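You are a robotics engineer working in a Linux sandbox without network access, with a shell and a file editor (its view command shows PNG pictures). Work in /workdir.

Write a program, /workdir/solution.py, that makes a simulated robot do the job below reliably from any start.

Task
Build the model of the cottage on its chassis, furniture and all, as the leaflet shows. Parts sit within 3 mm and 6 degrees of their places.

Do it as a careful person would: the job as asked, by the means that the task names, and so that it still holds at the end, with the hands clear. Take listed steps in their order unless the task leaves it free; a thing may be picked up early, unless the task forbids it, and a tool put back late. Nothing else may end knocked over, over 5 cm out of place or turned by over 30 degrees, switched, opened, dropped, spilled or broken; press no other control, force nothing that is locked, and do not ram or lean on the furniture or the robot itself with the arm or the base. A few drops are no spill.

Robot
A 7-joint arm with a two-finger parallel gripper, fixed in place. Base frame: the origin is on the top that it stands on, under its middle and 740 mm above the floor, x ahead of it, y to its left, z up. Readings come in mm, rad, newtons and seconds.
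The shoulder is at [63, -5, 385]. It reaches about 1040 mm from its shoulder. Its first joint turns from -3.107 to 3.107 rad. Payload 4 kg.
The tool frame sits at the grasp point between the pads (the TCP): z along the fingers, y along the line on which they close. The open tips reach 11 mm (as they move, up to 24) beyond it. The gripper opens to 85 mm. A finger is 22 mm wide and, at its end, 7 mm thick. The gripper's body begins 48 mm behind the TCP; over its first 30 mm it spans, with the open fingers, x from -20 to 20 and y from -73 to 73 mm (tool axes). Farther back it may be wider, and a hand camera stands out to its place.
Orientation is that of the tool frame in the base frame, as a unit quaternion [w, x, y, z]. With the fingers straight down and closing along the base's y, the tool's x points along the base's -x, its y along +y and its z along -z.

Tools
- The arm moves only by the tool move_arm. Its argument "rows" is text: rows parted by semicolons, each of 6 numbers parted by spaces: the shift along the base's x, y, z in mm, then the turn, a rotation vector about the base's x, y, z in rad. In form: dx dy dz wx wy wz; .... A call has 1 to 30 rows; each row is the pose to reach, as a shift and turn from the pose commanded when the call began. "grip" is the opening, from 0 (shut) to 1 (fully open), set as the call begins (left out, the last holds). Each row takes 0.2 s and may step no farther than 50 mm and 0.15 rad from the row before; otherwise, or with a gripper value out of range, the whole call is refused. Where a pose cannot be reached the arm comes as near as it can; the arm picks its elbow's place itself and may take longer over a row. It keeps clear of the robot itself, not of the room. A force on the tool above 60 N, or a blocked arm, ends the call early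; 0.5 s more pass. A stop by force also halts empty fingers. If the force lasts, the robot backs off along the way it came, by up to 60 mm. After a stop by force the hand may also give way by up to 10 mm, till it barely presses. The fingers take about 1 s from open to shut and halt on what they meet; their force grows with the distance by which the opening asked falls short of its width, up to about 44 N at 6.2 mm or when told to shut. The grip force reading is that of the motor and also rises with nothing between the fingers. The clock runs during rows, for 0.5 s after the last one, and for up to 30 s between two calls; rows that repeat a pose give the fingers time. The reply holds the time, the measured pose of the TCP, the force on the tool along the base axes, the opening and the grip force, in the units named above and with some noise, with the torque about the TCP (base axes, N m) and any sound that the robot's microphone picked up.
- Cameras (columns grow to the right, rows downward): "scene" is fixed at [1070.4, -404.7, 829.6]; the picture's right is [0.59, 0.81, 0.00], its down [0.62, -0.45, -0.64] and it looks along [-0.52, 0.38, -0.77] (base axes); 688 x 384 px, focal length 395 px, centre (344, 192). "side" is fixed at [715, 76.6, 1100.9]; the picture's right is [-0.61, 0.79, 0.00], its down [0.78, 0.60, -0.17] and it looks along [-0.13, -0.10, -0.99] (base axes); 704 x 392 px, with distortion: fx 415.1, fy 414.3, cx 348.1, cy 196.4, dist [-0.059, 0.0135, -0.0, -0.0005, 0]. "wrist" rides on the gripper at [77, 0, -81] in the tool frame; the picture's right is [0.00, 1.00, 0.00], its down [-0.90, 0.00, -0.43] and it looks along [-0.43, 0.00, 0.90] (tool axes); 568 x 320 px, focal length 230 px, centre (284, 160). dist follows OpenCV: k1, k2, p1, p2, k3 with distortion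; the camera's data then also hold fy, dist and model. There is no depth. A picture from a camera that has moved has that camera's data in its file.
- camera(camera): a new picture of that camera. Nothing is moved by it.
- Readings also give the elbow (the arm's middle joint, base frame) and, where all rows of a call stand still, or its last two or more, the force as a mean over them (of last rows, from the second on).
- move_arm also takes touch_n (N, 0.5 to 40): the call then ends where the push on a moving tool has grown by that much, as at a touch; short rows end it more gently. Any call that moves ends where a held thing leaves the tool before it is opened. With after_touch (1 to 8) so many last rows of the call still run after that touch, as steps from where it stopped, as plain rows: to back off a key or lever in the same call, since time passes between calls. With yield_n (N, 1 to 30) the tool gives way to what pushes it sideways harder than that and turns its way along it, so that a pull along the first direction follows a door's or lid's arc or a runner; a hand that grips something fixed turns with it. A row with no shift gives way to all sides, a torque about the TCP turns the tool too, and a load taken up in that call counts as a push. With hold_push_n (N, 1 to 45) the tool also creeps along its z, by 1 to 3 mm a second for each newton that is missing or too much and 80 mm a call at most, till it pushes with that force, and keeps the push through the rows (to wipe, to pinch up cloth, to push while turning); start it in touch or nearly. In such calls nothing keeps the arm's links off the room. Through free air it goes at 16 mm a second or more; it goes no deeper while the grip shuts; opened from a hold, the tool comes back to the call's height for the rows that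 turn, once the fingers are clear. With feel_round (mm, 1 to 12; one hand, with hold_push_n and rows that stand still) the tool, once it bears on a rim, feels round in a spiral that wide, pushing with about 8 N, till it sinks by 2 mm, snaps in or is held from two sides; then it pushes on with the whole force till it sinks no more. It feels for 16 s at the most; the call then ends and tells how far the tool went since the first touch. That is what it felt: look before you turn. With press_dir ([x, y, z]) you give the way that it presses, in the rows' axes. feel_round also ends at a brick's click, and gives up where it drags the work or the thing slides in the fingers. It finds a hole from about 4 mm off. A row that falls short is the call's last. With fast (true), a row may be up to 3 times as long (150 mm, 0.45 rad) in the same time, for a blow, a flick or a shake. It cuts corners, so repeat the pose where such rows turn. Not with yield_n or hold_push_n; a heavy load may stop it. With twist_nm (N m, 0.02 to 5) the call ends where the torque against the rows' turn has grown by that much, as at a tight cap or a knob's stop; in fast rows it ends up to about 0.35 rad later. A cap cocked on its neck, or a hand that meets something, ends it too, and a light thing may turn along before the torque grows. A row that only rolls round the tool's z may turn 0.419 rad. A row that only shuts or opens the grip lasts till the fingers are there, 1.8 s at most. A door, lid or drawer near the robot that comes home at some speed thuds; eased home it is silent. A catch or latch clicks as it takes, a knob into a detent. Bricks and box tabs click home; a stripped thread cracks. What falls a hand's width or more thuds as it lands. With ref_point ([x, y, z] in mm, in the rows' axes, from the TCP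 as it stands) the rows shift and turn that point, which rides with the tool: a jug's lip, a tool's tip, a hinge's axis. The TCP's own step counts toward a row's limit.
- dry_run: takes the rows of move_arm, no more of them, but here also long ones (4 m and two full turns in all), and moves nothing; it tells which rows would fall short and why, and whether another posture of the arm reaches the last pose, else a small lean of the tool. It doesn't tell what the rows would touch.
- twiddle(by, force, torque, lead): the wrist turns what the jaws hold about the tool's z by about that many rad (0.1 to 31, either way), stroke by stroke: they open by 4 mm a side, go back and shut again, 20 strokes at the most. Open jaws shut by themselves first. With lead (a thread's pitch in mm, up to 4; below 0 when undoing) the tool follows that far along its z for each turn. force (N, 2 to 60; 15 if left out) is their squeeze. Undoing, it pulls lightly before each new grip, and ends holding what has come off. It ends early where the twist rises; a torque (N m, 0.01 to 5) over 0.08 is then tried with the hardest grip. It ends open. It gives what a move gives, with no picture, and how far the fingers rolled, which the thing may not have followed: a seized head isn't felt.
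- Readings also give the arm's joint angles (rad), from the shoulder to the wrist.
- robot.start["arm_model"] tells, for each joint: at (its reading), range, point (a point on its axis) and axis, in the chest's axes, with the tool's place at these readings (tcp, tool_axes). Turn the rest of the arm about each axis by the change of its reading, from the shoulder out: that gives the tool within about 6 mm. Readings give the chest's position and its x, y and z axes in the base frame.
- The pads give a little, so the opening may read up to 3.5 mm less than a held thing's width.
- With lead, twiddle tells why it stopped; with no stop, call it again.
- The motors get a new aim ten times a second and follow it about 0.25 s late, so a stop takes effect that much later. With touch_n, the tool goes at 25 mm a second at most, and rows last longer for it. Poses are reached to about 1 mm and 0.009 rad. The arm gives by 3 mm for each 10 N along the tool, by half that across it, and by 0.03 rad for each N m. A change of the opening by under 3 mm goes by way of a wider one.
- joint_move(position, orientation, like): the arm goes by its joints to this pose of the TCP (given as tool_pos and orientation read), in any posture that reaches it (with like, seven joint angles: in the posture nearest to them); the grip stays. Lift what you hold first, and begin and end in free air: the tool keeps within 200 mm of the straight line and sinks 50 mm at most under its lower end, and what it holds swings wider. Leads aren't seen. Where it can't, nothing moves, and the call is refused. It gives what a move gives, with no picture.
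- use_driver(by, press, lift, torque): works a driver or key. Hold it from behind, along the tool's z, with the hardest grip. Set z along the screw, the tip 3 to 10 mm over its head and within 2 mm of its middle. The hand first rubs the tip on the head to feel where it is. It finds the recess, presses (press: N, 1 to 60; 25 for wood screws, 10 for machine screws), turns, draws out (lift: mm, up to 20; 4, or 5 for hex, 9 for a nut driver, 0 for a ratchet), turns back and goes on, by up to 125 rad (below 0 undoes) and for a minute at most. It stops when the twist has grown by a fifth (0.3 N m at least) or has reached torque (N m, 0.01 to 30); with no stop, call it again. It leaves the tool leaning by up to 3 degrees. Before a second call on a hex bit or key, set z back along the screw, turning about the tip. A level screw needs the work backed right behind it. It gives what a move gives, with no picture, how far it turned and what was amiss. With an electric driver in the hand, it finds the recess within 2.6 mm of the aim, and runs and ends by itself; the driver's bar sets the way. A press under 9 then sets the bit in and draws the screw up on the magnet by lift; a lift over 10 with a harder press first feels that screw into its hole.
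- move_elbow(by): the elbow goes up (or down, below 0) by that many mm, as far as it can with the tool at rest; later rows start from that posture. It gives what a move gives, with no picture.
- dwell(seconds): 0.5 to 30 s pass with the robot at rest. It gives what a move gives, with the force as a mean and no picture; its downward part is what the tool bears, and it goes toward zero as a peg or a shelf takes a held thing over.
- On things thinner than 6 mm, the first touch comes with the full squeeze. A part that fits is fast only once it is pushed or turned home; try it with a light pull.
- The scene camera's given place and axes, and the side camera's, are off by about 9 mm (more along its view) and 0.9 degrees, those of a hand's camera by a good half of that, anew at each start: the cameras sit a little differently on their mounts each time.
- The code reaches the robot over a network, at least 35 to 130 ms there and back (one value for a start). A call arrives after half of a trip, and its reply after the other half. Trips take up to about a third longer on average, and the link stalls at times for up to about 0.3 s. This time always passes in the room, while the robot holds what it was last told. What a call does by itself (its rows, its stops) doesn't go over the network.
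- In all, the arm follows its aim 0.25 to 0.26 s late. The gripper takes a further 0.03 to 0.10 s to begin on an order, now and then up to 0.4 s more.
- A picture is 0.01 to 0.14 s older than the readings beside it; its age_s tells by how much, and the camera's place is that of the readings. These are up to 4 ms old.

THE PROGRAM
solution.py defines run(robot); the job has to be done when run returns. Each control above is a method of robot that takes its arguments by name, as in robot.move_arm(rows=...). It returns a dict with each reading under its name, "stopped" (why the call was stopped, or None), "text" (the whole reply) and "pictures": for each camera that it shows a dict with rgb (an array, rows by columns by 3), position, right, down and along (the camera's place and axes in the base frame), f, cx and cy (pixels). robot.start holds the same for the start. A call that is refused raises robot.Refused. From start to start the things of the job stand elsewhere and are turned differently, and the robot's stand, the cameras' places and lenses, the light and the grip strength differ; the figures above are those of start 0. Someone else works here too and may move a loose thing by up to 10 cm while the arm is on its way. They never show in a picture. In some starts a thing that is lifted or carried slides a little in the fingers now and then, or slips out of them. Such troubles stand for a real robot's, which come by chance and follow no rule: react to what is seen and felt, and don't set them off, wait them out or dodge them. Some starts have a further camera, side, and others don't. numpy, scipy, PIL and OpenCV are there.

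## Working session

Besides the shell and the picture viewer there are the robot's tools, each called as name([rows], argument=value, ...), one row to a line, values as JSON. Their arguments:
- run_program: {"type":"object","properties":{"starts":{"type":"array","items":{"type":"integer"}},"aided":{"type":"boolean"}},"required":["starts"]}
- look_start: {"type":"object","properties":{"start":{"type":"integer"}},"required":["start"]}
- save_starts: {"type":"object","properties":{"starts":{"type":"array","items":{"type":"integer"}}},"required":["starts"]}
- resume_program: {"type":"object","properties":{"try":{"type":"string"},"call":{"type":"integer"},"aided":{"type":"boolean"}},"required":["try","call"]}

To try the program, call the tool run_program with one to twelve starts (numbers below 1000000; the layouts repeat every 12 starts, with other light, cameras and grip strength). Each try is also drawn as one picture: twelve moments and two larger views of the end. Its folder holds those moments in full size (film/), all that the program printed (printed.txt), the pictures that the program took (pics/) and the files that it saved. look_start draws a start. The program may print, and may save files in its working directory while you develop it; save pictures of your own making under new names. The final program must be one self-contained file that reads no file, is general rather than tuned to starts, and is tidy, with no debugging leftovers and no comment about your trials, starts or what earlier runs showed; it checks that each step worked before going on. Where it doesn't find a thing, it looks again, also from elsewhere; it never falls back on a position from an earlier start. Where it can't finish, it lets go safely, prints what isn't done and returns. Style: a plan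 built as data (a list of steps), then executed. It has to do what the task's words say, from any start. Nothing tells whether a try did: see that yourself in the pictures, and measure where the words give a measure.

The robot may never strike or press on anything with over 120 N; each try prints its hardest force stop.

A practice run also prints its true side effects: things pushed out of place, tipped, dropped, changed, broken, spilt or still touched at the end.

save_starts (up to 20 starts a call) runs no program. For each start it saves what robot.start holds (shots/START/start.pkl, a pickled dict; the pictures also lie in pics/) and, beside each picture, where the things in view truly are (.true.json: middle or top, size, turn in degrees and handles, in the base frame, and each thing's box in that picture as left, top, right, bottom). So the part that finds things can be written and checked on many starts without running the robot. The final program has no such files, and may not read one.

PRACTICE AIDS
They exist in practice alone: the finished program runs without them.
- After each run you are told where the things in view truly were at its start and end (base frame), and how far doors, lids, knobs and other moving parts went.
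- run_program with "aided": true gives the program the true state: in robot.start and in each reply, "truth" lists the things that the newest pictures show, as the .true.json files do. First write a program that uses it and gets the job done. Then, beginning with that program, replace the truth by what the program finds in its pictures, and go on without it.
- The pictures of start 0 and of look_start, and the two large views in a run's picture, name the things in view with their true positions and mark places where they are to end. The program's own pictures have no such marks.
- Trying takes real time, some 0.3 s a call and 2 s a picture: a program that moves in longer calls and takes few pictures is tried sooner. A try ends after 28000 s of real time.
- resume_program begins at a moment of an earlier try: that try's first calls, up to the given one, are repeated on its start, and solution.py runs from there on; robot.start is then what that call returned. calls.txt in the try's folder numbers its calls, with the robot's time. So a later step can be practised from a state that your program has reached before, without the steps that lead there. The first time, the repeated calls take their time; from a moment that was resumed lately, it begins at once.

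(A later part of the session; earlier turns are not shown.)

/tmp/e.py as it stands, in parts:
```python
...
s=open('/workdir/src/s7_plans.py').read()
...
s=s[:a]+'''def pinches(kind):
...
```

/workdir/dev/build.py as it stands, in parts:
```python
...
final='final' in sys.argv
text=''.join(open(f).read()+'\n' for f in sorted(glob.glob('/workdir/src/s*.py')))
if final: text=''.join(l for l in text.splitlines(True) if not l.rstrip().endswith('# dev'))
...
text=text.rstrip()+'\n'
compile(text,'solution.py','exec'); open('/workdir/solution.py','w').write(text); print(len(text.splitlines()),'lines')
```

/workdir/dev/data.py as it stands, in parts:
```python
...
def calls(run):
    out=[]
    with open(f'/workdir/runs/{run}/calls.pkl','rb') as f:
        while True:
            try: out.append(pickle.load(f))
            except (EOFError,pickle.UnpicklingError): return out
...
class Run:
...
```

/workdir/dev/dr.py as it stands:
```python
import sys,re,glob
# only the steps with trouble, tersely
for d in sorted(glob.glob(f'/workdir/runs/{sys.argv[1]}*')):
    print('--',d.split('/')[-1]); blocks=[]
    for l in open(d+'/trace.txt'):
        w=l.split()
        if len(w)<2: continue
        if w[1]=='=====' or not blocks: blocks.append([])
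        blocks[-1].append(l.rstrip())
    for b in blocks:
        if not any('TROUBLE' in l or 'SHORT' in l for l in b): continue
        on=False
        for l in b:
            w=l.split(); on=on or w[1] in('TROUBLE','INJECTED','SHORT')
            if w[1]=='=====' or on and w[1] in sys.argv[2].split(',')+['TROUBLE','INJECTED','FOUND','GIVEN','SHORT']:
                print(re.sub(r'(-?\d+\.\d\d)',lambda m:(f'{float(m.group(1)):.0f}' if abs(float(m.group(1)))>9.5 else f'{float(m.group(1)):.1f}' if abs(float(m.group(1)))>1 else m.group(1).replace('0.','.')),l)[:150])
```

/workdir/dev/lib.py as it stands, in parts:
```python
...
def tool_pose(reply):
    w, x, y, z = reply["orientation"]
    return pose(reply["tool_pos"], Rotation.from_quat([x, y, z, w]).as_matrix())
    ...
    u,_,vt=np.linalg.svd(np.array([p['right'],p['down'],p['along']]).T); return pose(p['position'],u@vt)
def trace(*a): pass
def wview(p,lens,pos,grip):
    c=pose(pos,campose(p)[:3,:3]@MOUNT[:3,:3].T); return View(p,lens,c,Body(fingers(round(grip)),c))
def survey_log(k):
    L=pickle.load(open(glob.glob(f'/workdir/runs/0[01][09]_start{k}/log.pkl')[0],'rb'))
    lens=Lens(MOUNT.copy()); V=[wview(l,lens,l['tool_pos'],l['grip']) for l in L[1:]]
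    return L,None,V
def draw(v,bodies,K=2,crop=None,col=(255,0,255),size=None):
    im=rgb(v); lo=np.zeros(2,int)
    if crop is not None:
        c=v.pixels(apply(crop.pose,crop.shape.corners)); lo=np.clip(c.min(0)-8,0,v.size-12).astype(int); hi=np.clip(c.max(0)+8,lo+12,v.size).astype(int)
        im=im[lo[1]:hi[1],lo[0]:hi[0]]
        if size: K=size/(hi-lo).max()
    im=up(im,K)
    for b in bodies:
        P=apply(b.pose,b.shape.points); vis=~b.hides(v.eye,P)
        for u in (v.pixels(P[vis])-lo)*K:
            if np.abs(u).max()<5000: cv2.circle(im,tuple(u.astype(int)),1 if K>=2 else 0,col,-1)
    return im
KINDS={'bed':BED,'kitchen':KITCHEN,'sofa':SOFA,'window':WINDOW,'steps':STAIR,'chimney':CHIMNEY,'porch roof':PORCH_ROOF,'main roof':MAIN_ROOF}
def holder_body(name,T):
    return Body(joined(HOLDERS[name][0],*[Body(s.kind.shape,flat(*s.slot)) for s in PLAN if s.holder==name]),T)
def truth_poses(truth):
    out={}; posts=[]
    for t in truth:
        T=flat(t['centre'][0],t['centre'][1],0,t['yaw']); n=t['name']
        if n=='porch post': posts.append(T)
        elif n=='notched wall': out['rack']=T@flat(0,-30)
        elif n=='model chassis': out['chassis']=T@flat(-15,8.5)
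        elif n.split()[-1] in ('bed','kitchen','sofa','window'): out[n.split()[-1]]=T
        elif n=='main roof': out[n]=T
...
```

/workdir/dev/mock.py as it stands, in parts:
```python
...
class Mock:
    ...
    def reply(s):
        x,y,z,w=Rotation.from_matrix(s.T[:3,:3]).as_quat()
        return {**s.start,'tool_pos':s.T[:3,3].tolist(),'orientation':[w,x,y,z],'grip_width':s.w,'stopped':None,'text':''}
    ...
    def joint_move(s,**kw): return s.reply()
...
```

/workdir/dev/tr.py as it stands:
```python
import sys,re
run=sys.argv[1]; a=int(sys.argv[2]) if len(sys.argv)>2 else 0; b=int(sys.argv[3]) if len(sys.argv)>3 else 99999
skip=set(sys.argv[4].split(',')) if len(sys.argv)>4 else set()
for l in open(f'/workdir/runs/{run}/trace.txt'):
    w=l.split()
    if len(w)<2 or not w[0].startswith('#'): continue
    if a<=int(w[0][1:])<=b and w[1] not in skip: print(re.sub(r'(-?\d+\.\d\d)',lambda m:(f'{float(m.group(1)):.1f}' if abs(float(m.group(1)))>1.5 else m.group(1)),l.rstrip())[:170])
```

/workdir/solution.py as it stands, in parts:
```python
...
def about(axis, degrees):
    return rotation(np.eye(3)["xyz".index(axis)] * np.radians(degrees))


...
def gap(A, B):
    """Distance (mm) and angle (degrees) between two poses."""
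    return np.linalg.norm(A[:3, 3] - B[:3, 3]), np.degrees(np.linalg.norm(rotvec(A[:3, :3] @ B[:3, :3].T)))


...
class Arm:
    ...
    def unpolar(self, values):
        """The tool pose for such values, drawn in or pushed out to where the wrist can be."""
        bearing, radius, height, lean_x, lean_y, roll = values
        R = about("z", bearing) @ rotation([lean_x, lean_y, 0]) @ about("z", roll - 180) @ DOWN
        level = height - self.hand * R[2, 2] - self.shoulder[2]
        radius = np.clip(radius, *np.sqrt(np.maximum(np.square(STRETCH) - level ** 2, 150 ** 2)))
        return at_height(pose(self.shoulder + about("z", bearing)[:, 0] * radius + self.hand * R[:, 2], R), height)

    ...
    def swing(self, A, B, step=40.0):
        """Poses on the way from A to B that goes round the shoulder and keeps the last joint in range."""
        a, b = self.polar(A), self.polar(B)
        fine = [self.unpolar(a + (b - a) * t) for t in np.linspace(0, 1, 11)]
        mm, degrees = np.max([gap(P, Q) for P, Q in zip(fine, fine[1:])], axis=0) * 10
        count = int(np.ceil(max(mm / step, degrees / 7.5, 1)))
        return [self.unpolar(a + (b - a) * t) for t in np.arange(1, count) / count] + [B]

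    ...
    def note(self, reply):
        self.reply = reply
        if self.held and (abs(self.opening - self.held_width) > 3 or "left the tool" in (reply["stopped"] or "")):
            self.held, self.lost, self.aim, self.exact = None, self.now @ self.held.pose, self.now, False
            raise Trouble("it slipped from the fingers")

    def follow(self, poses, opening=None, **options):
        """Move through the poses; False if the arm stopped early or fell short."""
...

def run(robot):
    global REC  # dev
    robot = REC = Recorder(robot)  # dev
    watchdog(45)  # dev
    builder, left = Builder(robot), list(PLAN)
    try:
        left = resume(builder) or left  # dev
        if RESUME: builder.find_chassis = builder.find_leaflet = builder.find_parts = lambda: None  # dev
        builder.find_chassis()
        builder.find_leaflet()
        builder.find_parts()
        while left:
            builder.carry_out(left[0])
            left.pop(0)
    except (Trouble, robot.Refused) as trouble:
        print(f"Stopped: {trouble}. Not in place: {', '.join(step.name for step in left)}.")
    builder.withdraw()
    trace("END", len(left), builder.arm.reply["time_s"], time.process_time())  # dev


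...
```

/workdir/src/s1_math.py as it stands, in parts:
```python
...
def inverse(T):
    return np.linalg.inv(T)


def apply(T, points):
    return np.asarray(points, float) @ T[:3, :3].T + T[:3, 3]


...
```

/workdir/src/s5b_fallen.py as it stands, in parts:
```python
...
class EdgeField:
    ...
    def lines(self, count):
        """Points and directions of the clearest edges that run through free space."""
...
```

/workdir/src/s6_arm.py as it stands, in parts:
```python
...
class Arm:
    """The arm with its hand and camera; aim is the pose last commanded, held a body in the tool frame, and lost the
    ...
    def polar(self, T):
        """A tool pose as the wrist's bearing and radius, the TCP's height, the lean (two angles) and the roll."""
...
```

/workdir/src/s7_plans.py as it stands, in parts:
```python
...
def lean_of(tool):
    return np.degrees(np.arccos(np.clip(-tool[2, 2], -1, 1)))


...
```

```bash
cd /workdir && python dev/dr.py 020_start16 best,drag,sits | cut -c1-130 | grep -v "slipped from\|INJECTED\|held up\|no room" | sed -E 's/(FOUND \[[^]]*\] [-0-9.]+) \[[^]]*\]/\1/; s/sits \[[^]]*\] [0-9]+ \[[^]]*\]/sits/' | awk '{if($2=="best"){b=b" "$3"+"$4"/"$NF; next} if($2=="FOUND"||$2=="GIVEN"){print $0,"|",b; b=""; next} print}'
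```

```text
-- 020_start160
#146 ===== bed 341 93
#240 FOUND [448 314 15] 165 true [-1.1 3.3 -1.7 .40 166] |  -.21+.44/9 -.21+.44/9 -.21+.44/9 .05+.23/9 .26+.41/9
#255 SHORT chest axes: [[1.0, 0.0, 0.0], [0.0, 1.0, 0.0], [0.0, 0.0, 1.0]]
#322 sits True 2 true [.20 -3.8 .00 .90 .00]
#350 ===== end wall 881 317
#448 FOUND [406 101 55] .74 true [.80 3.5 3.2 .70 .00] |  .32+.41/9 .33+.55/12
#474 sits True 2 true [.50 3.5 .00 1.00 .00]
#474 ===== partition 1175 445
-- 020_start161
#101 ===== bed 214 54
#133 FOUND [440 457 18] .44 true [-.20 .20 .20 -.10 .00] |  .46+.90/9
#157 sits True 2 true [.10 .10 .00 -.10 .00]
#181 ===== end wall 408 114
#214 FOUND [424 -11 57] .24 true [.10 -.30 1.00 .30 .00] |  .19+.75/9
#237 sits True 2 true [-.20 .10 .00 -.20 .00]
#335 ===== post 1 733 152
#366 FOUND [422 573 47] .23 true [1.2 .70 -.10 -.30 .00] |  .49+.84/8
#366 TROUBLE there is no way to take hold of it
#366 GIVEN UP post 1 | 
#390 ===== post 3 861 203
#423 FOUND [399 549 4.0] 90 true [-.10 .10 1.00 .00 90] |  .55+.88/9
#481 sits True 2 true [-.10 -.50 .00 -.30 .00]
-- 020_start162
#47 ===== sofa 125 59
#81 FOUND [487 32 7.8] 90 true [-.60 .00 2.2 .20 90] |  .56+.64/9
#122 sits True 2 true [.40 -1.5 .90 .70 .00]
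#170 ===== entrance wall 412 128
#209 FOUND [465 -199 32] 108 true [1.1 .40 2.4 .20 109] |  .06+.45/9 -.00+.59/12
#252 sits True 2 true [1.1 -1.9 .00 1.5 .00]
#252 ===== end wall 609 199
#292 FOUND [555 -166 57] 55 true [2.2 .20 3.6 1.2 51] |  .17+.49/9 .17+.49/9
#322 FOUND [549 -163 69] 128 true [8.0 -3.2 -7.8 1.4 51] |  .17+.48/9 .17+.48/12
#353 FOUND [549 -158 70] 133 true [6.9 -3.0 -7.2 .60 47] |  .20+.60/9 .20+.60/9
#353 TROUBLE the fingers did not close on it
#392 sits False 2 true [5.3 .10 10 .10 180]
#394 sits True 3 true [5.3 .10 10 .10 180]
#394 ===== partition 1026 473
#412 TROUBLE it does not go into its place
#446 sits True 2 true [.60 -1.00 .00 .70 .00]
#446 ===== notched wall 1129 477
-- 020_start163
#84 ===== bed 177 51
#118 FOUND [394 -491 18] .58 true [.50 .10 -.10 -.10 .00] |  .39+.83/9
#143 sits True 2 true [.00 -.50 .00 .30 .00]
#143 ===== entrance wall 325 107
#176 FOUND [226 -277 48] 92 true [-.30 -.20 .50 -.10 90] |  .42+.85/9
#203 TROUBLE it does not stay where it is seen
#230 FOUND [460 -400 45] 90 true [.30 -.80 -.80 16 90] |  0+0/6 .51+.69/9
#253 sits True 2 true [.30 -.10 .00 .30 .00]
#253 ===== end wall 575 197
#286 FOUND [320 -749 22] 90 true [-.40 .40 .40 -.20 90] |  .47+.84/9
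#286 drag [320 -749 49] 12 [-9.0 18 .00]
#315 FOUND [311 -731 21] 90 true [-.40 -.20 .50 -.10 90] |  .42+.73/9
#315 drag [306 -724 48] 12 [-1.8 15 .00]
#344 FOUND [310 -717 21] 91 true [-.60 .30 1.1 .40 90] |  .45+.80/9
#344 drag [309 -707 48] 12 [-4.3 14 .00]
#380 FOUND [318 -715 22] 89 true [-10 -2.3 .40 -.70 90] |  .40+.45/9 .44+.68/12
#380 drag [307 -695 47] 25 [-25 1.4 .00]
#410 FOUND [297 -719 21] 91 true [-9.0 -2.3 .90 -.70 90] |  .34+.75/9
#410 drag [297 -714 49] 12 [-6.8 13 .00]
#439 FOUND [297 -719 21] 91 true [-8.9 -2.2 .70 -.70 90] |  .33+.73/9
#439 drag [297 -714 49] 12 [-6.8 13 .00]
#468 FOUND [288 -721 22] 90 true [-1.1 -.10 .20 -.50 90] |  .33+.74/9
#468 GIVEN UP end wall | 
-- 020_start164
#61 ===== kitchen 151 52
#93 FOUND [425 -569 18] .58 true [.60 .60 -.10 -.20 .00] |  .26+.80/9
#117 sits True 2 true [-.30 -.70 .50 -.20 .00]
#141 ===== entrance wall 345 109
#174 FOUND [364 -601 13] 84 true [.30 .10 .00 .10 83] |  .52+.72/9
#205 SHORT chest axes: [[1.0, 0.0, 0.0], [0.0, 1.0, 0.0], [0.0, 0.0, 1.0]]
#234 FOUND [383 -467 2.6] 90 true [.70 -.20 .40 .10 90] |  .16+.74/9
#234 TROUBLE the fingers did not close on it
#244 SHORT stopped in row 17: the arm was blocked (upper arm on something outside); the commanded pose is now the measured one
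#244 GIVEN UP entrance wall | 
-- 020_start165
#85 ===== bed 193 56
#102 TROUBLE CRASH File "solution.py", line 902, in lines|    best, found = scores.max(1), []|                  ~~~~~~~~~~^^^|  Fi
#102 GIVEN UP bed | 
#102 ===== entrance wall 222 60
#135 FOUND [238 -624 44] 52 true [-.50 -.00 .40 .30 51] |  .09+.61/9 .09+.61/9
#147 SHORT chest axes: [[1.0, 0.0, 0.0], [0.0, 1.0, 0.0], [0.0, 0.0, 1.0]]
#185 sits True 2 true [.40 .10 .00 -.20 .00]
#185 ===== end wall 423 167
#217 FOUND [288 -750 56] 178 true [-.20 1.3 -8.2 -.40 .00] |  .38+.57/9
#256 sits True 2 true [.30 -1.1 10 -.10 180]
#278 ===== notched wall 627 203
#346 FOUND [166 -739 60] 166 true [3.6 26 -12 -.30 .00] |  .08+.31/9 .08+.31/9 .08+.34/9 .32+.37/8
#379 FOUND [179 -705 64] 168 true [-9.0 -8.1 -16 3.3 .00] |  .26+.41/9 .26+.41/10
#379 TROUBLE the fingers did not close on it
#404 FOUND [158 -709 48] 15 true [12 -4.3 -.40 -.30 .00] |  .25+.54/9 .25+.54/9
#417 TROUBLE the fingers did not close on it
#430 TROUBLE the fingers did not close on it
-- 020_start166
#167 ===== partition 345 68
#198 FOUND [331 -492 17] 90 true [.30 .20 .60 .30 90] |  .41+.89/9
#251 sits True 2 true [.30 -.20 .00 .30 .00]
#251 ===== notched wall 555 128
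#267 SHORT chest axes: [[1.0, 0.0, 0.0], [0.0, 1.0, 0.0], [0.0, 0.0, 1.0]]
#268 SHORT chest axes: [[1.0, 0.0, 0.0], [0.0, 1.0, 0.0], [0.0, 0.0, 1.0]]
#270 SHORT chest axes: [[1.0, 0.0, 0.0], [0.0, 1.0, 0.0], [0.0, 0.0, 1.0]]
#271 SHORT chest axes: [[1.0, 0.0, 0.0], [0.0, 1.0, 0.0], [0.0, 0.0, 1.0]]
#273 SHORT chest axes: [[1.0, 0.0, 0.0], [0.0, 1.0, 0.0], [0.0, 0.0, 1.0]]
#274 SHORT chest axes: [[1.0, 0.0, 0.0], [0.0, 1.0, 0.0], [0.0, 0.0, 1.0]]
#276 SHORT chest axes: [[1.0, 0.0, 0.0], [0.0, 1.0, 0.0], [0.0, 0.0, 1.0]]
#277 SHORT chest axes: [[1.0, 0.0, 0.0], [0.0, 1.0, 0.0], [0.0, 0.0, 1.0]]
#279 SHORT chest axes: [[1.0, 0.0, 0.0], [0.0, 1.0, 0.0], [0.0, 0.0, 1.0]]
#280 SHORT chest axes: [[1.0, 0.0, 0.0], [0.0, 1.0, 0.0], [0.0, 0.0, 1.0]]
#282 SHORT chest axes: [[1.0, 0.0, 0.0], [0.0, 1.0, 0.0], [0.0, 0.0, 1.0]]
#283 SHORT chest axes: [[1.0, 0.0, 0.0], [0.0, 1.0, 0.0], [0.0, 0.0, 1.0]]
#285 SHORT chest axes: [[1.0, 0.0, 0.0], [0.0, 1.0, 0.0], [0.0, 0.0, 1.0]]
#286 SHORT chest axes: [[1.0, 0.0, 0.0], [0.0, 1.0, 0.0], [0.0, 0.0, 1.0]]
#288 SHORT chest axes: [[1.0, 0.0, 0.0], [0.0, 1.0, 0.0], [0.0, 0.0, 1.0]]
#289 SHORT chest axes: [[1.0, 0.0, 0.0], [0.0, 1.0, 0.0], [0.0, 0.0, 1.0]]
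#291 SHORT chest axes: [[1.0, 0.0, 0.0], [0.0, 1.0, 0.0], [0.0, 0.0, 1.0]]
#292 SHORT chest axes: [[1.0, 0.0, 0.0], [0.0, 1.0, 0.0], [0.0, 0.0, 1.0]]
#294 SHORT chest axes: [[1.0, 0.0, 0.0], [0.0, 1.0, 0.0], [0.0, 0.0, 1.0]]
#295 SHORT chest axes: [[1.0, 0.0, 0.0], [0.0, 1.0, 0.0], [0.0, 0.0, 1.0]]
#297 SHORT chest axes: [[1.0, 0.0, 0.0], [0.0, 1.0, 0.0], [0.0, 0.0, 1.0]]
#298 SHORT chest axes: [[1.0, 0.0, 0.0], [0.0, 1.0, 0.0], [0.0, 0.0, 1.0]]
#300 SHORT chest axes: [[1.0, 0.0, 0.0], [0.0, 1.0, 0.0], [0.0, 0.0, 1.0]]
#301 SHORT chest axes: [[1.0, 0.0, 0.0], [0.0, 1.0, 0.0], [0.0, 0.0, 1.0]]
#303 SHORT chest axes: [[1.0, 0.0, 0.0], [0.0, 1.0, 0.0], [0.0, 0.0, 1.0]]
#303 GIVEN UP notched wall | 
#303 ===== long wall 617 129
#312 SHORT chest axes: [[1.0, 0.0, 0.0], [0.0, 1.0, 0.0], [0.0, 0.0, 1.0]]
#321 SHORT chest axes: [[1.0, 0.0, 0.0], [0.0, 1.0, 0.0], [0.0, 0.0, 1.0]]
#330 SHORT chest axes: [[1.0, 0.0, 0.0], [0.0, 1.0, 0.0], [0.0, 0.0, 1.0]]
#339 SHORT chest axes: [[1.0, 0.0, 0.0], [0.0, 1.0, 0.0], [0.0, 0.0, 1.0]]
#348 SHORT chest axes: [[1.0, 0.0, 0.0], [0.0, 1.0, 0.0], [0.0, 0.0, 1.0]]
#357 SHORT chest axes: [[1.0, 0.0, 0.0], [0.0, 1.0, 0.0], [0.0, 0.0, 1.0]]
#366 SHORT chest axes: [[1.0, 0.0, 0.0], [0.0, 1.0, 0.0], [0.0, 0.0, 1.0]]
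#376 SHORT chest axes: [[1.0, 0.0, 0.0], [0.0, 1.0, 0.0], [0.0, 0.0, 1.0]]
#386 SHORT chest axes: [[1.0, 0.0, 0.0], [0.0, 1.0, 0.0], [0.0, 0.0, 1.0]]
#396 SHORT chest axes: [[1.0, 0.0, 0.0], [0.0, 1.0, 0.0], [0.0, 0.0, 1.0]]
#406 SHORT chest axes: [[1.0, 0.0, 0.0], [0.0, 1.0, 0.0], [0.0, 0.0, 1.0]]
#415 SHORT chest axes: [[1.0, 0.0, 0.0], [0.0, 1.0, 0.0], [0.0, 0.0, 1.0]]
#424 SHORT chest axes: [[1.0, 0.0, 0.0], [0.0, 1.0, 0.0], [0.0, 0.0, 1.0]]
#433 SHORT chest axes: [[1.0, 0.0, 0.0], [0.0, 1.0, 0.0], [0.0, 0.0, 1.0]]
#433 GIVEN UP long wall | 
#433 ===== railing 782 133
#435 SHORT chest axes: [[1.0, 0.0, 0.0], [0.0, 1.0, 0.0], [0.0, 0.0, 1.0]]
#437 SHORT chest axes: [[1.0, 0.0, 0.0], [0.0, 1.0, 0.0], [0.0, 0.0, 1.0]]
#439 SHORT chest axes: [[1.0, 0.0, 0.0], [0.0, 1.0, 0.0], [0.0, 0.0, 1.0]]
#441 SHORT chest axes: [[1.0, 0.0, 0.0], [0.0, 1.0, 0.0], [0.0, 0.0, 1.0]]
#443 SHORT chest axes: [[1.0, 0.0, 0.0], [0.0, 1.0, 0.0], [0.0, 0.0, 1.0]]
#445 SHORT chest axes: [[1.0, 0.0, 0.0], [0.0, 1.0, 0.0], [0.0, 0.0, 1.0]]
#447 SHORT chest axes: [[1.0, 0.0, 0.0], [0.0, 1.0, 0.0], [0.0, 0.0, 1.0]]
#449 SHORT chest axes: [[1.0, 0.0, 0.0], [0.0, 1.0, 0.0], [0.0, 0.0, 1.0]]
#451 SHORT chest axes: [[1.0, 0.0, 0.0], [0.0, 1.0, 0.0], [0.0, 0.0, 1.0]]
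#453 SHORT chest axes: [[1.0, 0.0, 0.0], [0.0, 1.0, 0.0], [0.0, 0.0, 1.0]]
#455 SHORT chest axes: [[1.0, 0.0, 0.0], [0.0, 1.0, 0.0], [0.0, 0.0, 1.0]]
#457 SHORT chest axes: [[1.0, 0.0, 0.0], [0.0, 1.0, 0.0], [0.0, 0.0, 1.0]]
#459 SHORT chest axes: [[1.0, 0.0, 0.0], [0.0, 1.0, 0.0], [0.0, 0.0, 1.0]]
#461 SHORT chest axes: [[1.0, 0.0, 0.0], [0.0, 1.0, 0.0], [0.0, 0.0, 1.0]]
#461 GIVEN UP railing | 
#527 ===== post 4 918 139
#529 SHORT chest axes: [[1.0, .0001, 0.0], [-.0001, 1.0, 0.0], [0.0, 0.0, 1.0]]
#531 SHORT chest axes: [[1.0, 0.0, 0.0], [0.0, 1.0, 0.0], [0.0, 0.0, 1.0]]
#533 SHORT chest axes: [[1.0, 0.0, 0.0], [0.0, 1.0, 0.0], [0.0, 0.0, 1.0]]
#535 SHORT chest axes: [[1.0, 0.0, 0.0], [0.0, 1.0, 0.0], [0.0, 0.0, 1.0]]
#537 SHORT chest axes: [[1.0, 0.0, 0.0], [0.0, 1.0, 0.0], [0.0, 0.0, 1.0]]
#539 SHORT chest axes: [[1.0, 0.0, 0.0], [0.0, 1.0, 0.0], [0.0, 0.0, 1.0]]
#541 SHORT chest axes: [[1.0, 0.0, 0.0], [0.0, 1.0, 0.0], [0.0, 0.0, 1.0]]
#543 SHORT chest axes: [[1.0, 0.0, 0.0], [0.0, 1.0, 0.0], [0.0, 0.0, 1.0]]
#545 SHORT chest axes: [[1.0, 0.0, 0.0], [0.0, 1.0, 0.0], [0.0, 0.0, 1.0]]
#547 SHORT chest axes: [[1.0, 0.0, 0.0], [0.0, 1.0, 0.0], [0.0, 0.0, 1.0]]
#549 SHORT chest axes: [[1.0, 0.0, 0.0], [0.0, 1.0, 0.0], [0.0, 0.0, 1.0]]
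#551 SHORT chest axes: [[1.0, 0.0, 0.0], [0.0, 1.0, 0.0], [0.0, 0.0, 1.0]]
#553 SHORT chest axes: [[1.0, 0.0, 0.0], [0.0, 1.0, 0.0], [0.0, 0.0, 1.0]]
#555 SHORT chest axes: [[1.0, 0.0, 0.0], [0.0, 1.0, 0.0], [0.0, 0.0, 1.0]]
#555 GIVEN UP post 4 | 
#555 ===== window 951 149
#580 TROUBLE it does not sit in its place
#592 SHORT chest axes: [[1.0, 0.0, 0.0], [0.0, 1.0, 0.0], [0.0, 0.0, 1.0]]
#595 SHORT chest axes: [[1.0, 0.0, 0.0], [0.0, 1.0, 0.0], [0.0, 0.0, 1.0]]
#596 SHORT chest axes: [[1.0, 0.0, 0.0], [0.0, 1.0, 0.0], [0.0, 0.0, 1.0]]
#598 SHORT chest axes: [[1.0, 0.0, 0.0], [0.0, 1.0, 0.0], [0.0, 0.0, 1.0]]
#599 SHORT chest axes: [[1.0, 0.0, 0.0], [0.0, 1.0, 0.0], [0.0, 0.0, 1.0]]
#601 SHORT chest axes: [[1.0, 0.0, 0.0], [0.0, 1.0, 0.0], [0.0, 0.0, 1.0]]
#602 SHORT chest axes: [[1.0, 0.0, 0.0], [0.0, 1.0, 0.0], [0.0, 0.0, 1.0]]
#604 SHORT chest axes: [[1.0, 0.0, 0.0], [0.0, 1.0, 0.0], [0.0, 0.0, 1.0]]
#605 SHORT chest axes: [[1.0, 0.0, 0.0], [0.0, 1.0, 0.0], [0.0, 0.0, 1.0]]
#607 SHORT chest axes: [[1.0, 0.0, 0.0], [0.0, 1.0, 0.0], [0.0, 0.0, 1.0]]
#608 SHORT chest axes: [[1.0, 0.0, 0.0], [0.0, 1.0, 0.0], [0.0, 0.0, 1.0]]
#610 SHORT chest axes: [[1.0, 0.0, 0.0], [0.0, 1.0, 0.0], [0.0, 0.0, 1.0]]
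#611 SHORT chest axes: [[1.0, 0.0, 0.0], [0.0, 1.0, 0.0], [0.0, 0.0, 1.0]]
#613 SHORT chest axes: [[1.0, 0.0, 0.0], [0.0, 1.0, 0.0], [0.0, 0.0, 1.0]]
#614 SHORT chest axes: [[1.0, 0.0, 0.0], [0.0, 1.0, 0.0], [0.0, 0.0, 1.0]]
#616 SHORT chest axes: [[1.0, 0.0, 0.0], [0.0, 1.0, 0.0], [0.0, 0.0, 1.0]]
#617 SHORT chest axes: [[1.0, 0.0, 0.0], [0.0, 1.0, 0.0], [0.0, 0.0, 1.0]]
#619 SHORT chest axes: [[1.0, 0.0, 0.0], [0.0, 1.0, 0.0], [0.0, 0.0, 1.0]]
#620 SHORT chest axes: [[1.0, 0.0, 0.0], [0.0, 1.0, 0.0], [0.0, 0.0, 1.0]]
#622 SHORT chest axes: [[1.0, 0.0, 0.0], [0.0, 1.0, 0.0], [0.0, 0.0, 1.0]]
#623 SHORT chest axes: [[1.0, 0.0, 0.0], [0.0, 1.0, 0.0], [0.0, 0.0, 1.0]]
#625 SHORT chest axes: [[1.0, 0.0, 0.0], [0.0, 1.0, 0.0], [0.0, 0.0, 1.0]]
#626 SHORT chest axes: [[1.0, 0.0, 0.0], [0.0, 1.0, 0.0], [0.0, 0.0, 1.0]]
#628 SHORT chest axes: [[1.0, 0.0, 0.0], [0.0, 1.0, 0.0], [0.0, 0.0, 1.0]]
#628 GIVEN UP window | 
#628 ===== porch roof 1047 153
#630 SHORT chest axes: [[1.0, 0.0, 0.0], [0.0, 1.0, 0.0], [0.0, 0.0, 1.0]]
#632 SHORT chest axes: [[1.0, 0.0, 0.0], [0.0, 1.0, 0.0], [0.0, 0.0, 1.0]]
#634 SHORT chest axes: [[1.0, 0.0, 0.0], [0.0, 1.0, 0.0], [0.0, 0.0, 1.0]]
#636 SHORT chest axes: [[1.0, 0.0, 0.0], [0.0, 1.0, 0.0], [0.0, 0.0, 1.0]]
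#638 SHORT chest axes: [[1.0, 0.0, 0.0], [0.0, 1.0, 0.0], [0.0, 0.0, 1.0]]
#640 SHORT chest axes: [[1.0, 0.0, 0.0], [0.0, 1.0, 0.0], [0.0, 0.0, 1.0]]
#642 SHORT chest axes: [[1.0, 0.0, 0.0], [0.0, 1.0, 0.0], [0.0, 0.0, 1.0]]
#644 SHORT chest axes: [[1.0, 0.0, 0.0], [0.0, 1.0, 0.0], [0.0, 0.0, 1.0]]
#646 SHORT chest axes: [[1.0, 0.0, 0.0], [0.0, 1.0, 0.0], [0.0, 0.0, 1.0]]
#648 SHORT chest axes: [[1.0, 0.0, 0.0], [0.0, 1.0, 0.0], [0.0, 0.0, 1.0]]
#650 SHORT chest axes: [[1.0, 0.0, 0.0], [0.0, 1.0, 0.0], [0.0, 0.0, 1.0]]
#652 SHORT chest axes: [[1.0, 0.0, 0.0], [0.0, 1.0, 0.0], [0.0, 0.0, 1.0]]
#654 SHORT chest axes: [[1.0, 0.0, 0.0], [0.0, 1.0, 0.0], [0.0, 0.0, 1.0]]
#656 SHORT chest axes: [[1.0, 0.0, 0.0], [0.0, 1.0, 0.0], [0.0, 0.0, 1.0]]
#656 GIVEN UP porch roof | 
-- 020_start167
#44 ===== sofa 104 58
#76 FOUND [389 -280 32] .58 true [-.30 -.20 .60 -.00 .00] |  .59+.78/9
#98 sits True 2 true [.20 -.10 .90 -.00 .00]
#190 ===== partition 423 121
#223 FOUND [456 -669 16] 112 true [-.20 .30 -.50 .20 111] |  .49+.83/9
#223 drag [437 -668 50] 25 [-42 -74 10]
#255 FOUND [445 -694 18] 116 true [.10 .60 .20 .30 116] |  .44+.83/9
#255 drag [431 -683 50] 25 [-39 -46 14]
#286 FOUND [444 -694 18] 117 true [.60 -.50 -.00 .40 116] |  .44+.80/9
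#286 drag [435 -692 50] 25 [-39 -46 14]
#317 FOUND [450 -692 16] 114 true [.30 -.50 -.50 .30 113] |  .47+.80/9
#370 sits True 2 true [.10 -.30 .00 .00 .00]
#370 ===== notched wall 885 261
#403 FOUND [353 -329 85] 3.9 true [-.30 .00 .00 -.20 4.0] |  .25+.79/9
#442 sits True 2 true [.10 -.40 .00 .00 .00]
#467 ===== railing 1105 317
#499 FOUND [400 -175 16] 89 true [.00 .50 .30 -.20 90] |  .60+.76/9
#552 sits True 2 true [.20 .20 .00 .00 .00]
#621 ===== post 4 1410 374
```

```bash
cd /workdir
sed -i 's/trace("SHORT", self.reply\["text"\].split("\\n")\[-1\])/trace("SHORT", self.reply["stopped"] or [l for l in self.reply["text"].split("\\n") if "out of reach" in l])/' src/s6_arm.py; grep -n SHORT src/s6_arm.py | cut -c1-200
sed -i "s/if not any('TROUBLE' in l or 'SHORT' in l for l in b): continue/b=[l for i,l in enumerate(b) if sum(k.split()[1:4]==l.split()[1:4] for k in b[:i])<2 or l.split()[1] not in ('SHORT','TROUBLE')]\n        if not any('TROUBLE' in l or 'SHORT' in l for l in b): continue/" dev/dr.py
cat > /tmp/t.py <<'E'
exec(open('/workdir/dev/data.py').read())
L=calls('020_start166')
class Rb:
    def __init__(s,start): s.start=start
arm=Arm(Rb(L[0][2]))
for n in [245,249,252,254,258,260,262,263,264,265,266,267,268,270,312,435,461,470,529]:
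    k,kw,r=L[n]
    if 'tool_pos' in r: print(n,k,len(kw.get('rows','').split(';')),arm.polar(tool_pose(r))[[0,1,2,5]].round(),round(lean_of(tool_pose(r))),np.array(r['joint angles']),r['elbow'])
print(L[267][2]['text'][:330]); print(np.array(L[0][2]['arm_model']['range']).T)
E
python /tmp/t.py
```

```text
105:            if short and not {"touch_n", "feel_round"} & set(options): trace("SHORT", self.reply["stopped"] or [l for l in self.reply["text"].split("\n") if "out of reach" in l])  # dev
245 move_arm 4 [-96. 348. 105.  92.] 50 [-1.71  0.99 -0.05  2.16  1.62 -0.83  0.01] [6.8, -345.0, 617.1]
252 move_arm 1 [-35. 347. 216.  97.] 20 [-0.    0.52  0.83  2.15  3.07 -0.53 -1.26] [271.8, -6.6, 747.8]
258 move_arm 1 [-70. 629.  87. 155.] 0 [-0.98  1.14  0.56  1.11  2.55 -1.04 -0.09] [272.8, -321.2, 558.5]
260 move_arm 3 [-69. 616. 133. 154.] 0 [-0.93  1.04  0.59  1.17  2.57 -1.09 -0.1 ] [272.6, -297.1, 593.6]
262 move_arm 5 [-66. 588. 212. 152.] 0 [-0.85  0.89  0.64  1.25  2.61 -1.17 -0.13] [274.1, -252.9, 645.8]
263 move_arm 2 [-66. 587. 212. 152.] 0 [-0.84  0.89  0.64  1.25  2.61 -1.17 -0.13] [277.3, -248.5, 645.7]
264 move_arm 4 [-66. 593. 205. 152.] 0 [-0.85  0.91  0.64  1.23  2.6  -1.18 -0.14] [273.6, -259.7, 641.7]
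265 joint_move 1 [-67. 591. 205. 152.] 0 [-0.85  0.91  0.64  1.24  2.6  -1.16 -0.13] [275.0, -255.1, 640.7]
267 move_arm 28 [-71. 614. 204. -33.] 0 [-0.74  1.45  1.83  1.13  1.59 -1.85 -3.06] [357.3, -291.4, 431.1]
268 move_arm 5 [-71. 615. 217. -33.] 0 [-0.74  1.38  1.75  1.12  1.67 -1.82 -3.06] [359.2, -288.5, 457.2]
270 move_arm 5 [-71. 616. 218. -33.] 0 [-0.74  1.41  1.8   1.11  1.62 -1.85 -3.06] [354.9, -294.5, 446.3]
312 move_arm 15 [-76. 656. 196. -25.] 0 [-0.92  1.43  1.77  0.9   1.56 -1.81 -3.06] [303.8, -337.1, 436.9]
435 move_arm 8 [-75. 656. 196. -25.] 0 [-0.91  1.43  1.76  0.9   1.57 -1.8  -3.06] [306.3, -335.3, 440.0]
461 move_arm 7 [-69. 656. 195. -25.] 1 [-0.81  1.42  1.75  0.91  1.58 -1.78 -3.06] [338.3, -308.9, 437.8]
470 move_arm 25 [-44. 264. 213.  41.] 6 [ 0.23  1.07  1.87  2.39  2.2  -1.34 -1.03] [426.1, 68.5, 584.3]
529 move_arm 15 [-40. 352. 187. -77.] 7 [ 0.11  1.55  2.03  2.15  1.89 -2.05 -3.06] [481.7, 30.7, 390.2]
time_s: 584.1
tool_pos: [260.5, -579.7, 204.1]
orientation: [-0.002, -0.616, 0.788, 0.002]
ft_force: [-0.3, -0.6, 0.3]
moment: [0.0, -0.01, 0.0]
grip_width: 85.0
grip_force: 0.1
joint angles: [-0.744, 1.445, 1.826, 1.134, 1.587, -1.855, -3.06]
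elbow: [357.3, -291.4, 431.1]
out of reach, approached as far as the arm can: row 26 (
[[-3.05 -2.2  -3.05  0.03 -3.05 -2.04 -3.05]
 [ 3.05  2.2   3.05  2.53  3.05  2.04  3.05]]
```

```bash
cd /workdir && cat > /tmp/t.py <<'E'
exec(open('/workdir/dev/data.py').read())
class Rb:
    def __init__(s,start): s.start=start
for d in sorted(glob.glob('/workdir/runs/02*')+glob.glob('/workdir/runs/019*')):
    run=d.split('/')[-1]; L=calls(run); Q=np.array([r['joint angles']+[r['elbow'][2],n] for n,(k,kw,r) in enumerate(L) if 'joint angles' in r])
    odd=Q[(np.abs(Q[:,2])>1.0)|(np.abs(Q[:,4])>2.0)]
    print(run[4:],'q3',np.abs(Q[:,2]).max().round(1),'q5',np.abs(Q[:,4]).max().round(1),'elbow',Q[:,7].min().round(),len(odd),odd[:1,8],odd[-1:,8])
R=Run('020_start164'); L=R.L; arm=Arm(Rb(L[0][2]))
for n in [190,196,203,205,236,240,242,243,244,245]:
    k,kw,r=L[n]
    if 'tool_pos' in r: print(n,k,len(kw.get('rows','').split(';')),arm.polar(tool_pose(r))[[0,1,2,5]].round(),round(lean_of(tool_pose(r))),np.array(r['joint angles']),apply(inverse(R.H),r['elbow']).round(),apply(inverse(R.H),r['tool_pos']).round())
print(apply(inverse(R.H),arm.shoulder),(inverse(R.H)@R.leaflet)[:3,3])
E
python /tmp/t.py; python dev/tr.py 020_start164 174 244 checkpoint,fallen,best,locate,sight | cut -c1-120
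```

```text
start151 q3 1.3 q5 1.2 elbow 397.0 14 [31.] [440.]
start152 q3 1.1 q5 1.1 elbow 396.0 3 [64.] [607.]
start156 q3 1.2 q5 1.4 elbow 366.0 21 [10.] [165.]
start157 q3 1.1 q5 2.1 elbow 326.0 13 [10.] [297.]
start158 q3 1.3 q5 1.4 elbow 337.0 12 [13.] [455.]
start159 q3 1.3 q5 1.9 elbow 424.0 11 [265.] [672.]
start160 q3 2.1 q5 1.2 elbow 302.0 12 [326.] [486.]
start161 q3 1.3 q5 1.0 elbow 319.0 13 [0.] [47.]
start162 q3 1.2 q5 1.2 elbow 363.0 8 [294.] [362.]
start163 q3 1.1 q5 1.2 elbow 394.0 3 [10.] [31.]
start164 q3 2.3 q5 2.2 elbow 292.0 31 [10.] [249.]
start165 q3 1.0 q5 1.3 elbow 370.0 3 [10.] [31.]
start166 q3 2.2 q5 3.1 elbow 374.0 428 [10.] [723.]
start167 q3 1.2 q5 1.0 elbow 353.0 17 [10.] [531.]
190 joint_move 1 [-50. 549.  86. -10.] 0 [-0.79  0.95  0.17  1.48 -0.21  0.73 -0.02] [163. -69. 629.] [ -15. -183.   86.]
196 joint_move 1 [-46. 378.  42. 165.] 30 [-0.29  1.11  0.73  2.09  0.73 -0.59  1.85] [ 293. -189.  570.] [   4. -172.   42.]
203 move_arm 13 [-73. 699.  53. 132.] 60 [-1.4   1.74 -0.93  0.37  0.14  1.8   2.19] [ -7. 101. 318.] [ -28. -176.   53.]
205 move_arm 7 [-75. 719.  74. 134.] 60 [-1.29  1.8  -2.29  0.03  1.49  2.04  2.19] [  7.  71. 292.] [ -57. -158.   74.]
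236 move_arm 11 [-35. 526.  79.  92.] 30 [-1.19  1.44 -1.23  1.54  1.75  1.65  0.65] [ 12.  21. 446.] [ -20. -181.   79.]
240 move_arm 3 [-38. 530.  16.  95.] 30 [-1.21  1.49 -1.07  1.49  1.78  1.49  0.66] [ 13.  25. 424.] [ -50. -163.   16.]
242 move_arm 1 [-39. 529.  19.  96.] 30 [-1.18  1.43 -0.99  1.5   1.72  1.41  0.65] [ 20.  17. 445.] [ -50. -163.   19.]
243 move_arm 3 [-39. 528.  32.  96.] 30 [-1.19  1.41 -1.    1.51  1.7   1.42  0.66] [ 21.  17. 457.] [ -50. -162.   32.]
244 move_arm 20 [-65. 429. 118.  98.] 48 [-1.87  1.7  -1.47  1.88  1.2   0.82  0.78] [  5. 299. 337.] [ 140. -209.  118.]
245 move_arm 9 [-65. 432.  73.  99.] 46 [-1.86  1.7  -1.35  1.85  1.22  0.73  0.85] [  7. 298. 338.] [ 127. -205.   73.]
[404.84 172.34 385.  ] [ 41.16 165.55   0.  ]
#174 FOUND [363.7 -601.1 13.0] 83.6 [0.00 0.00 0.00 -0.00 -0.00 0.00] true [0.30 0.10 0.00 0.10 83.0]
#174 plan 11.4 0.00 78.0 0.00 [0.00 0.00 15.0] True 0.00
#182 grip [0.35 0.13 -0.55 0.07 0.02 -0.06] 78.0 78.0
#185 hold 0.58 0.71 112 [-0.64 0.43 1.00 -0.20 -1.47 0.07] true [-0.10 -0.50 0.20 -0.20 89.0]
#187 put [-0.33 0.89 0.61 0.12 0.18 0.18] True
#190 plan 30.0 60.0 78.0 0.00 [0.00 0.00 15.0] True 0.00
#199 grip [-0.43 -0.36 -0.03 -0.20 0.14 -0.06] 77.8 78.0
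#202 hold 0.59 0.62 120 [-0.57 0.22 0.26 0.11 -0.02 0.03] true [0.40 -0.10 -0.00 1.20 90.0]
#203 put [0.06 -0.60 -0.23 0.00 0.05 -0.04] True
#205 SHORT chest axes: [[1.0, 0.0, 0.0], [0.0, 1.0, 0.0], [0.0, 0.0, 1.0]]
#206 plan 35.0 55.0 6 0.00 [0.00 0.00 15.0] False 1.00
#210 grip [5.5 13.7 -35.3 -2.2 0.18 -0.75] 22.5 6
#234 FOUND [383.3 -466.8 2.6] 90.2 [-0.10 -0.28 0.00 0.20 0.09 -0.51] true [0.70 -0.20 0.40 0.10 90.0]
#234 TROUBLE the fingers did not close on it
#234 plan 30.0 60.0 78.0 0.00 [0.00 0.00 15.0] True 0.00
#242 grip [0.07 0.44 -0.67 0.01 -0.12 -0.25] 77.8 78.0
#244 SHORT stopped in row 17: the arm was blocked (upper arm on something outside); the commanded pose is now the measur
#244 TROUBLE the arm was held up on its way
#244 TROUBLE there is no room to put it down
#244 TROUBLE there is no room to put it down
#244 TROUBLE there is no room to put it down
#244 TROUBLE there is no room to put it down
#244 TROUBLE there is no room to put it down
#244 TROUBLE there is no room to put it down
#244 TROUBLE there is no room to put it down
#244 TROUBLE there is no room to put it down
#244 GIVEN UP entrance wall
```

```bash
cd /workdir && cat > /tmp/t.py <<'E'
exec(open('/workdir/dev/data.py').read())
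class Rb:
    def __init__(s,start): s.start=start
for d in sorted(glob.glob('/workdir/runs/02*')+glob.glob('/workdir/runs/019*')):
    run=d.split('/')[-1]; R=Run(run); L=R.L; arm=Arm(Rb(L[0][2])); O=[]
    for n,(k,kw,r) in enumerate(L):
        if 'elbow' in r:
            b=arm.polar(tool_pose(r))[0]; O.append(((np.array(r['elbow'])-arm.shoulder)@about('z',b)[:,1],*apply(inverse(R.H),r['elbow'])[1:]))
    O=np.array(O); print(run[9:],np.percentile(np.abs(O[:,0]),[50,90,99,100]).round(),'max y',O[O[:,1].argmax(),1:].round(),end=' | ')
E
python /tmp/t.py
python - <<'E'
import glob
text=''.join(open(f).read()+'\n' for f in sorted(glob.glob('/workdir/src/s*.py')))
text=text[:text.index('def run(robot):')]+'''
def trace(*a): pass
def run(robot):
    arm=Arm(robot)
    def say(tag):
        b=arm.polar(arm.now)[0]
        print(tag,round(arm.reply['time_s'],1),np.round(arm.reply['joint angles'],2).tolist(),'off',round((np.array(arm.reply['elbow'])-arm.shoulder)@about('z',b)[:,1]),np.round(gap(arm.now,arm.aim),1).tolist(),arm.reply['stopped'])
    def jm(T,like,tag):
        x,y,z,w=Rotation.from_matrix(T[:3,:3]).as_quat().tolist()
        try:
            arm.note(robot.joint_move(position=T[:3,3].tolist(),orientation=[w,x,y,z],like=[float(v) for v in like])); arm.aim=T; say(tag)
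        except robot.Refused as e: print(tag,'refused',str(e)[:150])
    def go(v):
        T=arm.unpolar(np.array(v,float)); arm.follow(arm.swing(arm.aim,T)+[T]*2); say('go'); return T
    T=go([10,420,380,0,0,40])
    jm(T,[.17,.3,0,1.4,3.0,-1.3,.7-3.0],'flip vertical')
    jm(T,[.17,.3,0,1.4,0,1.3,.7],'back vertical')
    T=go([10,350,420,0,-1.0,40])
    jm(T,[.17,.3,0,1.4,3.0,-.3,.7-3.0],'flip leaning')
    T=go([10,420,380,0,0,40])
    jm(T,[.17,.3,0,1.4,0,1.3,.7],'back vertical')
    T=go([10,350,420,0,-1.0,40])
    jm(T,[.17,.3,0,1.4,0,.3,.7],'back leaning')
    T=go([0,500,250,0,0,40])
    arm.note(robot.move_elbow(by=-200)); say('elbow down')
    arm.note(robot.move_elbow(by=300)); say('elbow up')
    go([0,500,250,1.0,0,40]); arm.note(robot.move_elbow(by=300)); say('elbow up')
    go([0,500,250,-1.0,0,40]); arm.note(robot.move_elbow(by=300)); say('elbow up')
    go([0,500,250,0,0,40]); print(arm.reply['text'].split(chr(10))[-1][:100])
'''
open('/workdir/solution.py','w').write(text)
E
```

```text
151 [ 58. 149. 212. 216.] max y [344. 621.] | 152 [ 44. 137. 234. 241.] max y [328. 664.] | 156 [ 48. 159. 240. 244.] max y [387. 442.] | 157 [ 39. 130. 252. 260.] max y [371. 383.] | 158 [ 68. 144. 219. 239.] max y [337. 686.] | 159 [ 37. 132. 251. 258.] max y [261. 763.] | 160 [ 56. 132. 185. 232.] max y [238. 678.] | 161 [ 48. 112. 200. 207.] max y [288. 696.] | 162 [ 43. 118. 246. 250.] max y [375. 497.] | 163 [ 33. 109. 151. 167.] max y [198. 736.] | 164 [ 41. 212. 312. 316.] max y [353. 395.] | 165 [ 49. 134. 226. 229.] max y [358. 595.] | 166 [160. 285. 304. 306.] max y [277. 656.] | 167 [ 36. 117. 253. 257.] max y [255. 769.] | 
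```

run_program(starts=[0], aided=true)

```text
start 0: the program ran to its end; ended at 72 s after 17 calls; force stops 0; side effects: none; picture: runs/021_start0/film.png
truly, at the start (base frame, mm): model chassis middle [465.0, -106.0, 23.0], turned 136.0 degrees; long wall middle [650.0, -383.0, 48.0], turned 144.0 degrees; notched wall middle [682.0, -338.0, 48.0], turned 144.0 degrees; end wall middle [760.0, -328.0, 48.0], turned 144.0 degrees; entrance wall middle [668.0, -260.0, 48.0], turned 144.0 degrees; partition wall middle [793.0, -283.0, 44.0], turned 144.0 degrees; porch railing middle [701.0, -216.0, 28.0], turned 144.0 degrees; outset window middle [430.0, 138.0, 19.0], turned -44.0 degrees; model bed middle [703.0, -65.0, 18.0], turned 121.0 degrees; model kitchen middle [647.0, 17.0, 18.0], turned 160.0 degrees; model sofa middle [519.0, 58.0, 17.0], turned -173.0 degrees; porch post middle [354.0, 161.0, 47.0], turned 125.0 degrees; porch post middle [318.0, 136.0, 47.0], turned 125.0 degrees; porch post middle [328.0, 197.0, 47.0], turned 125.0 degrees; porch post middle [292.0, 172.0, 47.0], turned 125.0 degrees; main roof middle [221.0, 60.0, 27.0], turned 143.0 degrees
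truly, at the end (base frame, mm): model chassis middle [465.0, -106.0, 23.0], turned 136.0 degrees; long wall middle [650.0, -383.0, 48.0], turned 144.0 degrees; notched wall middle [682.0, -338.0, 48.0], turned 144.0 degrees; end wall middle [760.0, -328.0, 48.0], turned 144.0 degrees; entrance wall middle [668.0, -260.0, 48.0], turned 144.0 degrees; partition wall middle [793.0, -283.0, 44.0], turned 144.0 degrees; porch railing middle [701.0, -216.0, 28.0], turned 144.0 degrees; outset window middle [430.0, 138.0, 19.0], turned -44.0 degrees; model bed middle [703.0, -65.0, 18.0], turned 121.0 degrees; model kitchen middle [647.0, 17.0, 18.0], turned 160.0 degrees; model sofa middle [519.0, 58.0, 17.0], turned -173.0 degrees; porch post middle [354.0, 161.0, 47.0], turned 125.0 degrees; porch post middle [318.0, 136.0, 47.0], turned 125.0 degrees; porch post middle [328.0, 197.0, 47.0], turned 125.0 degrees; porch post middle [292.0, 172.0, 47.0], turned 125.0 degrees; main roof middle [221.0, 60.0, 27.0], turned 143.0 degrees
go 4.7 [0.38, 0.3, 0.28, 1.6, -0.09, 1.26, 0.79] off 20 [0.6, 0.3] None
flip vertical 19.8 [0.39, 0.29, 0.28, 1.61, 3.06, -1.25, -2.36] off 20 [0.4, 0.2] None
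back vertical refused it found no way there; nothing moved
go 22.8 [-0.03, 0.28, -0.26, 2.0, 2.64, 0.14, -1.9] off -29 [0.5, 0.3] None
flip leaning 23.9 [-0.12, 0.29, -0.35, 2.0, 2.54, 0.17, -1.8] off -39 [0.2, 0.2] None
go 27.4 [0.83, 0.38, 0.94, 1.62, 2.83, -1.31, -2.12] off 89 [1.1, 0.2] None
back vertical 45.2 [0.04, 0.3, -0.17, 1.59, 0.05, 1.26, 0.64] off -23 [0.6, 0.3] None
go 47.9 [0.23, 0.26, 0.08, 2.01, 0.18, -0.13, 0.51] off 0 [0.4, 0.2] None
back leaning 49.7 [0.1, 0.27, -0.08, 2.01, -0.15, -0.13, 0.86] off -15 [0.6, 0.2] None
go 52.3 [0.13, 0.6, 0.2, 1.56, -0.13, 0.99, 0.81] off 25 [1.6, 0.3] None
elbow down 55.9 [0.71, 1.2, 1.69, 1.59, -1.19, 1.68, 1.61] off 246 [0.9, 0.3] None
elbow up 59.2 [0.26, 0.62, 0.42, 1.57, -0.28, 1.02, 0.94] off 57 [1.1, 0.1] None
go 61.9 [-0.1, 0.84, -0.16, 1.66, -1.11, 1.04, 1.49] off -37 [1.0, 0.2] None
elbow up 62.8 [-0.1, 0.84, -0.16, 1.66, -1.11, 1.04, 1.49] off -37 [0.9, 0.4] None
go 67.0 [0.56, 1.04, 0.98, 1.69, 0.33, 0.64, 0.49] off 187 [1.1, 0.1] None
elbow up 69.7 [0.11, 0.83, 0.18, 1.67, 1.1, 1.02, -0.09] off 27 [0.9, 0.1] None
go 72.3 [-0.23, 0.63, -0.36, 1.54, 0.25, 1.01, 0.49] off -59 [1.1, 0.2] None
chest axes: [[1.0, 0.0, 0.0], [0.0, 1.0, 0.0], [0.0, 0.0, 1.0]]
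```

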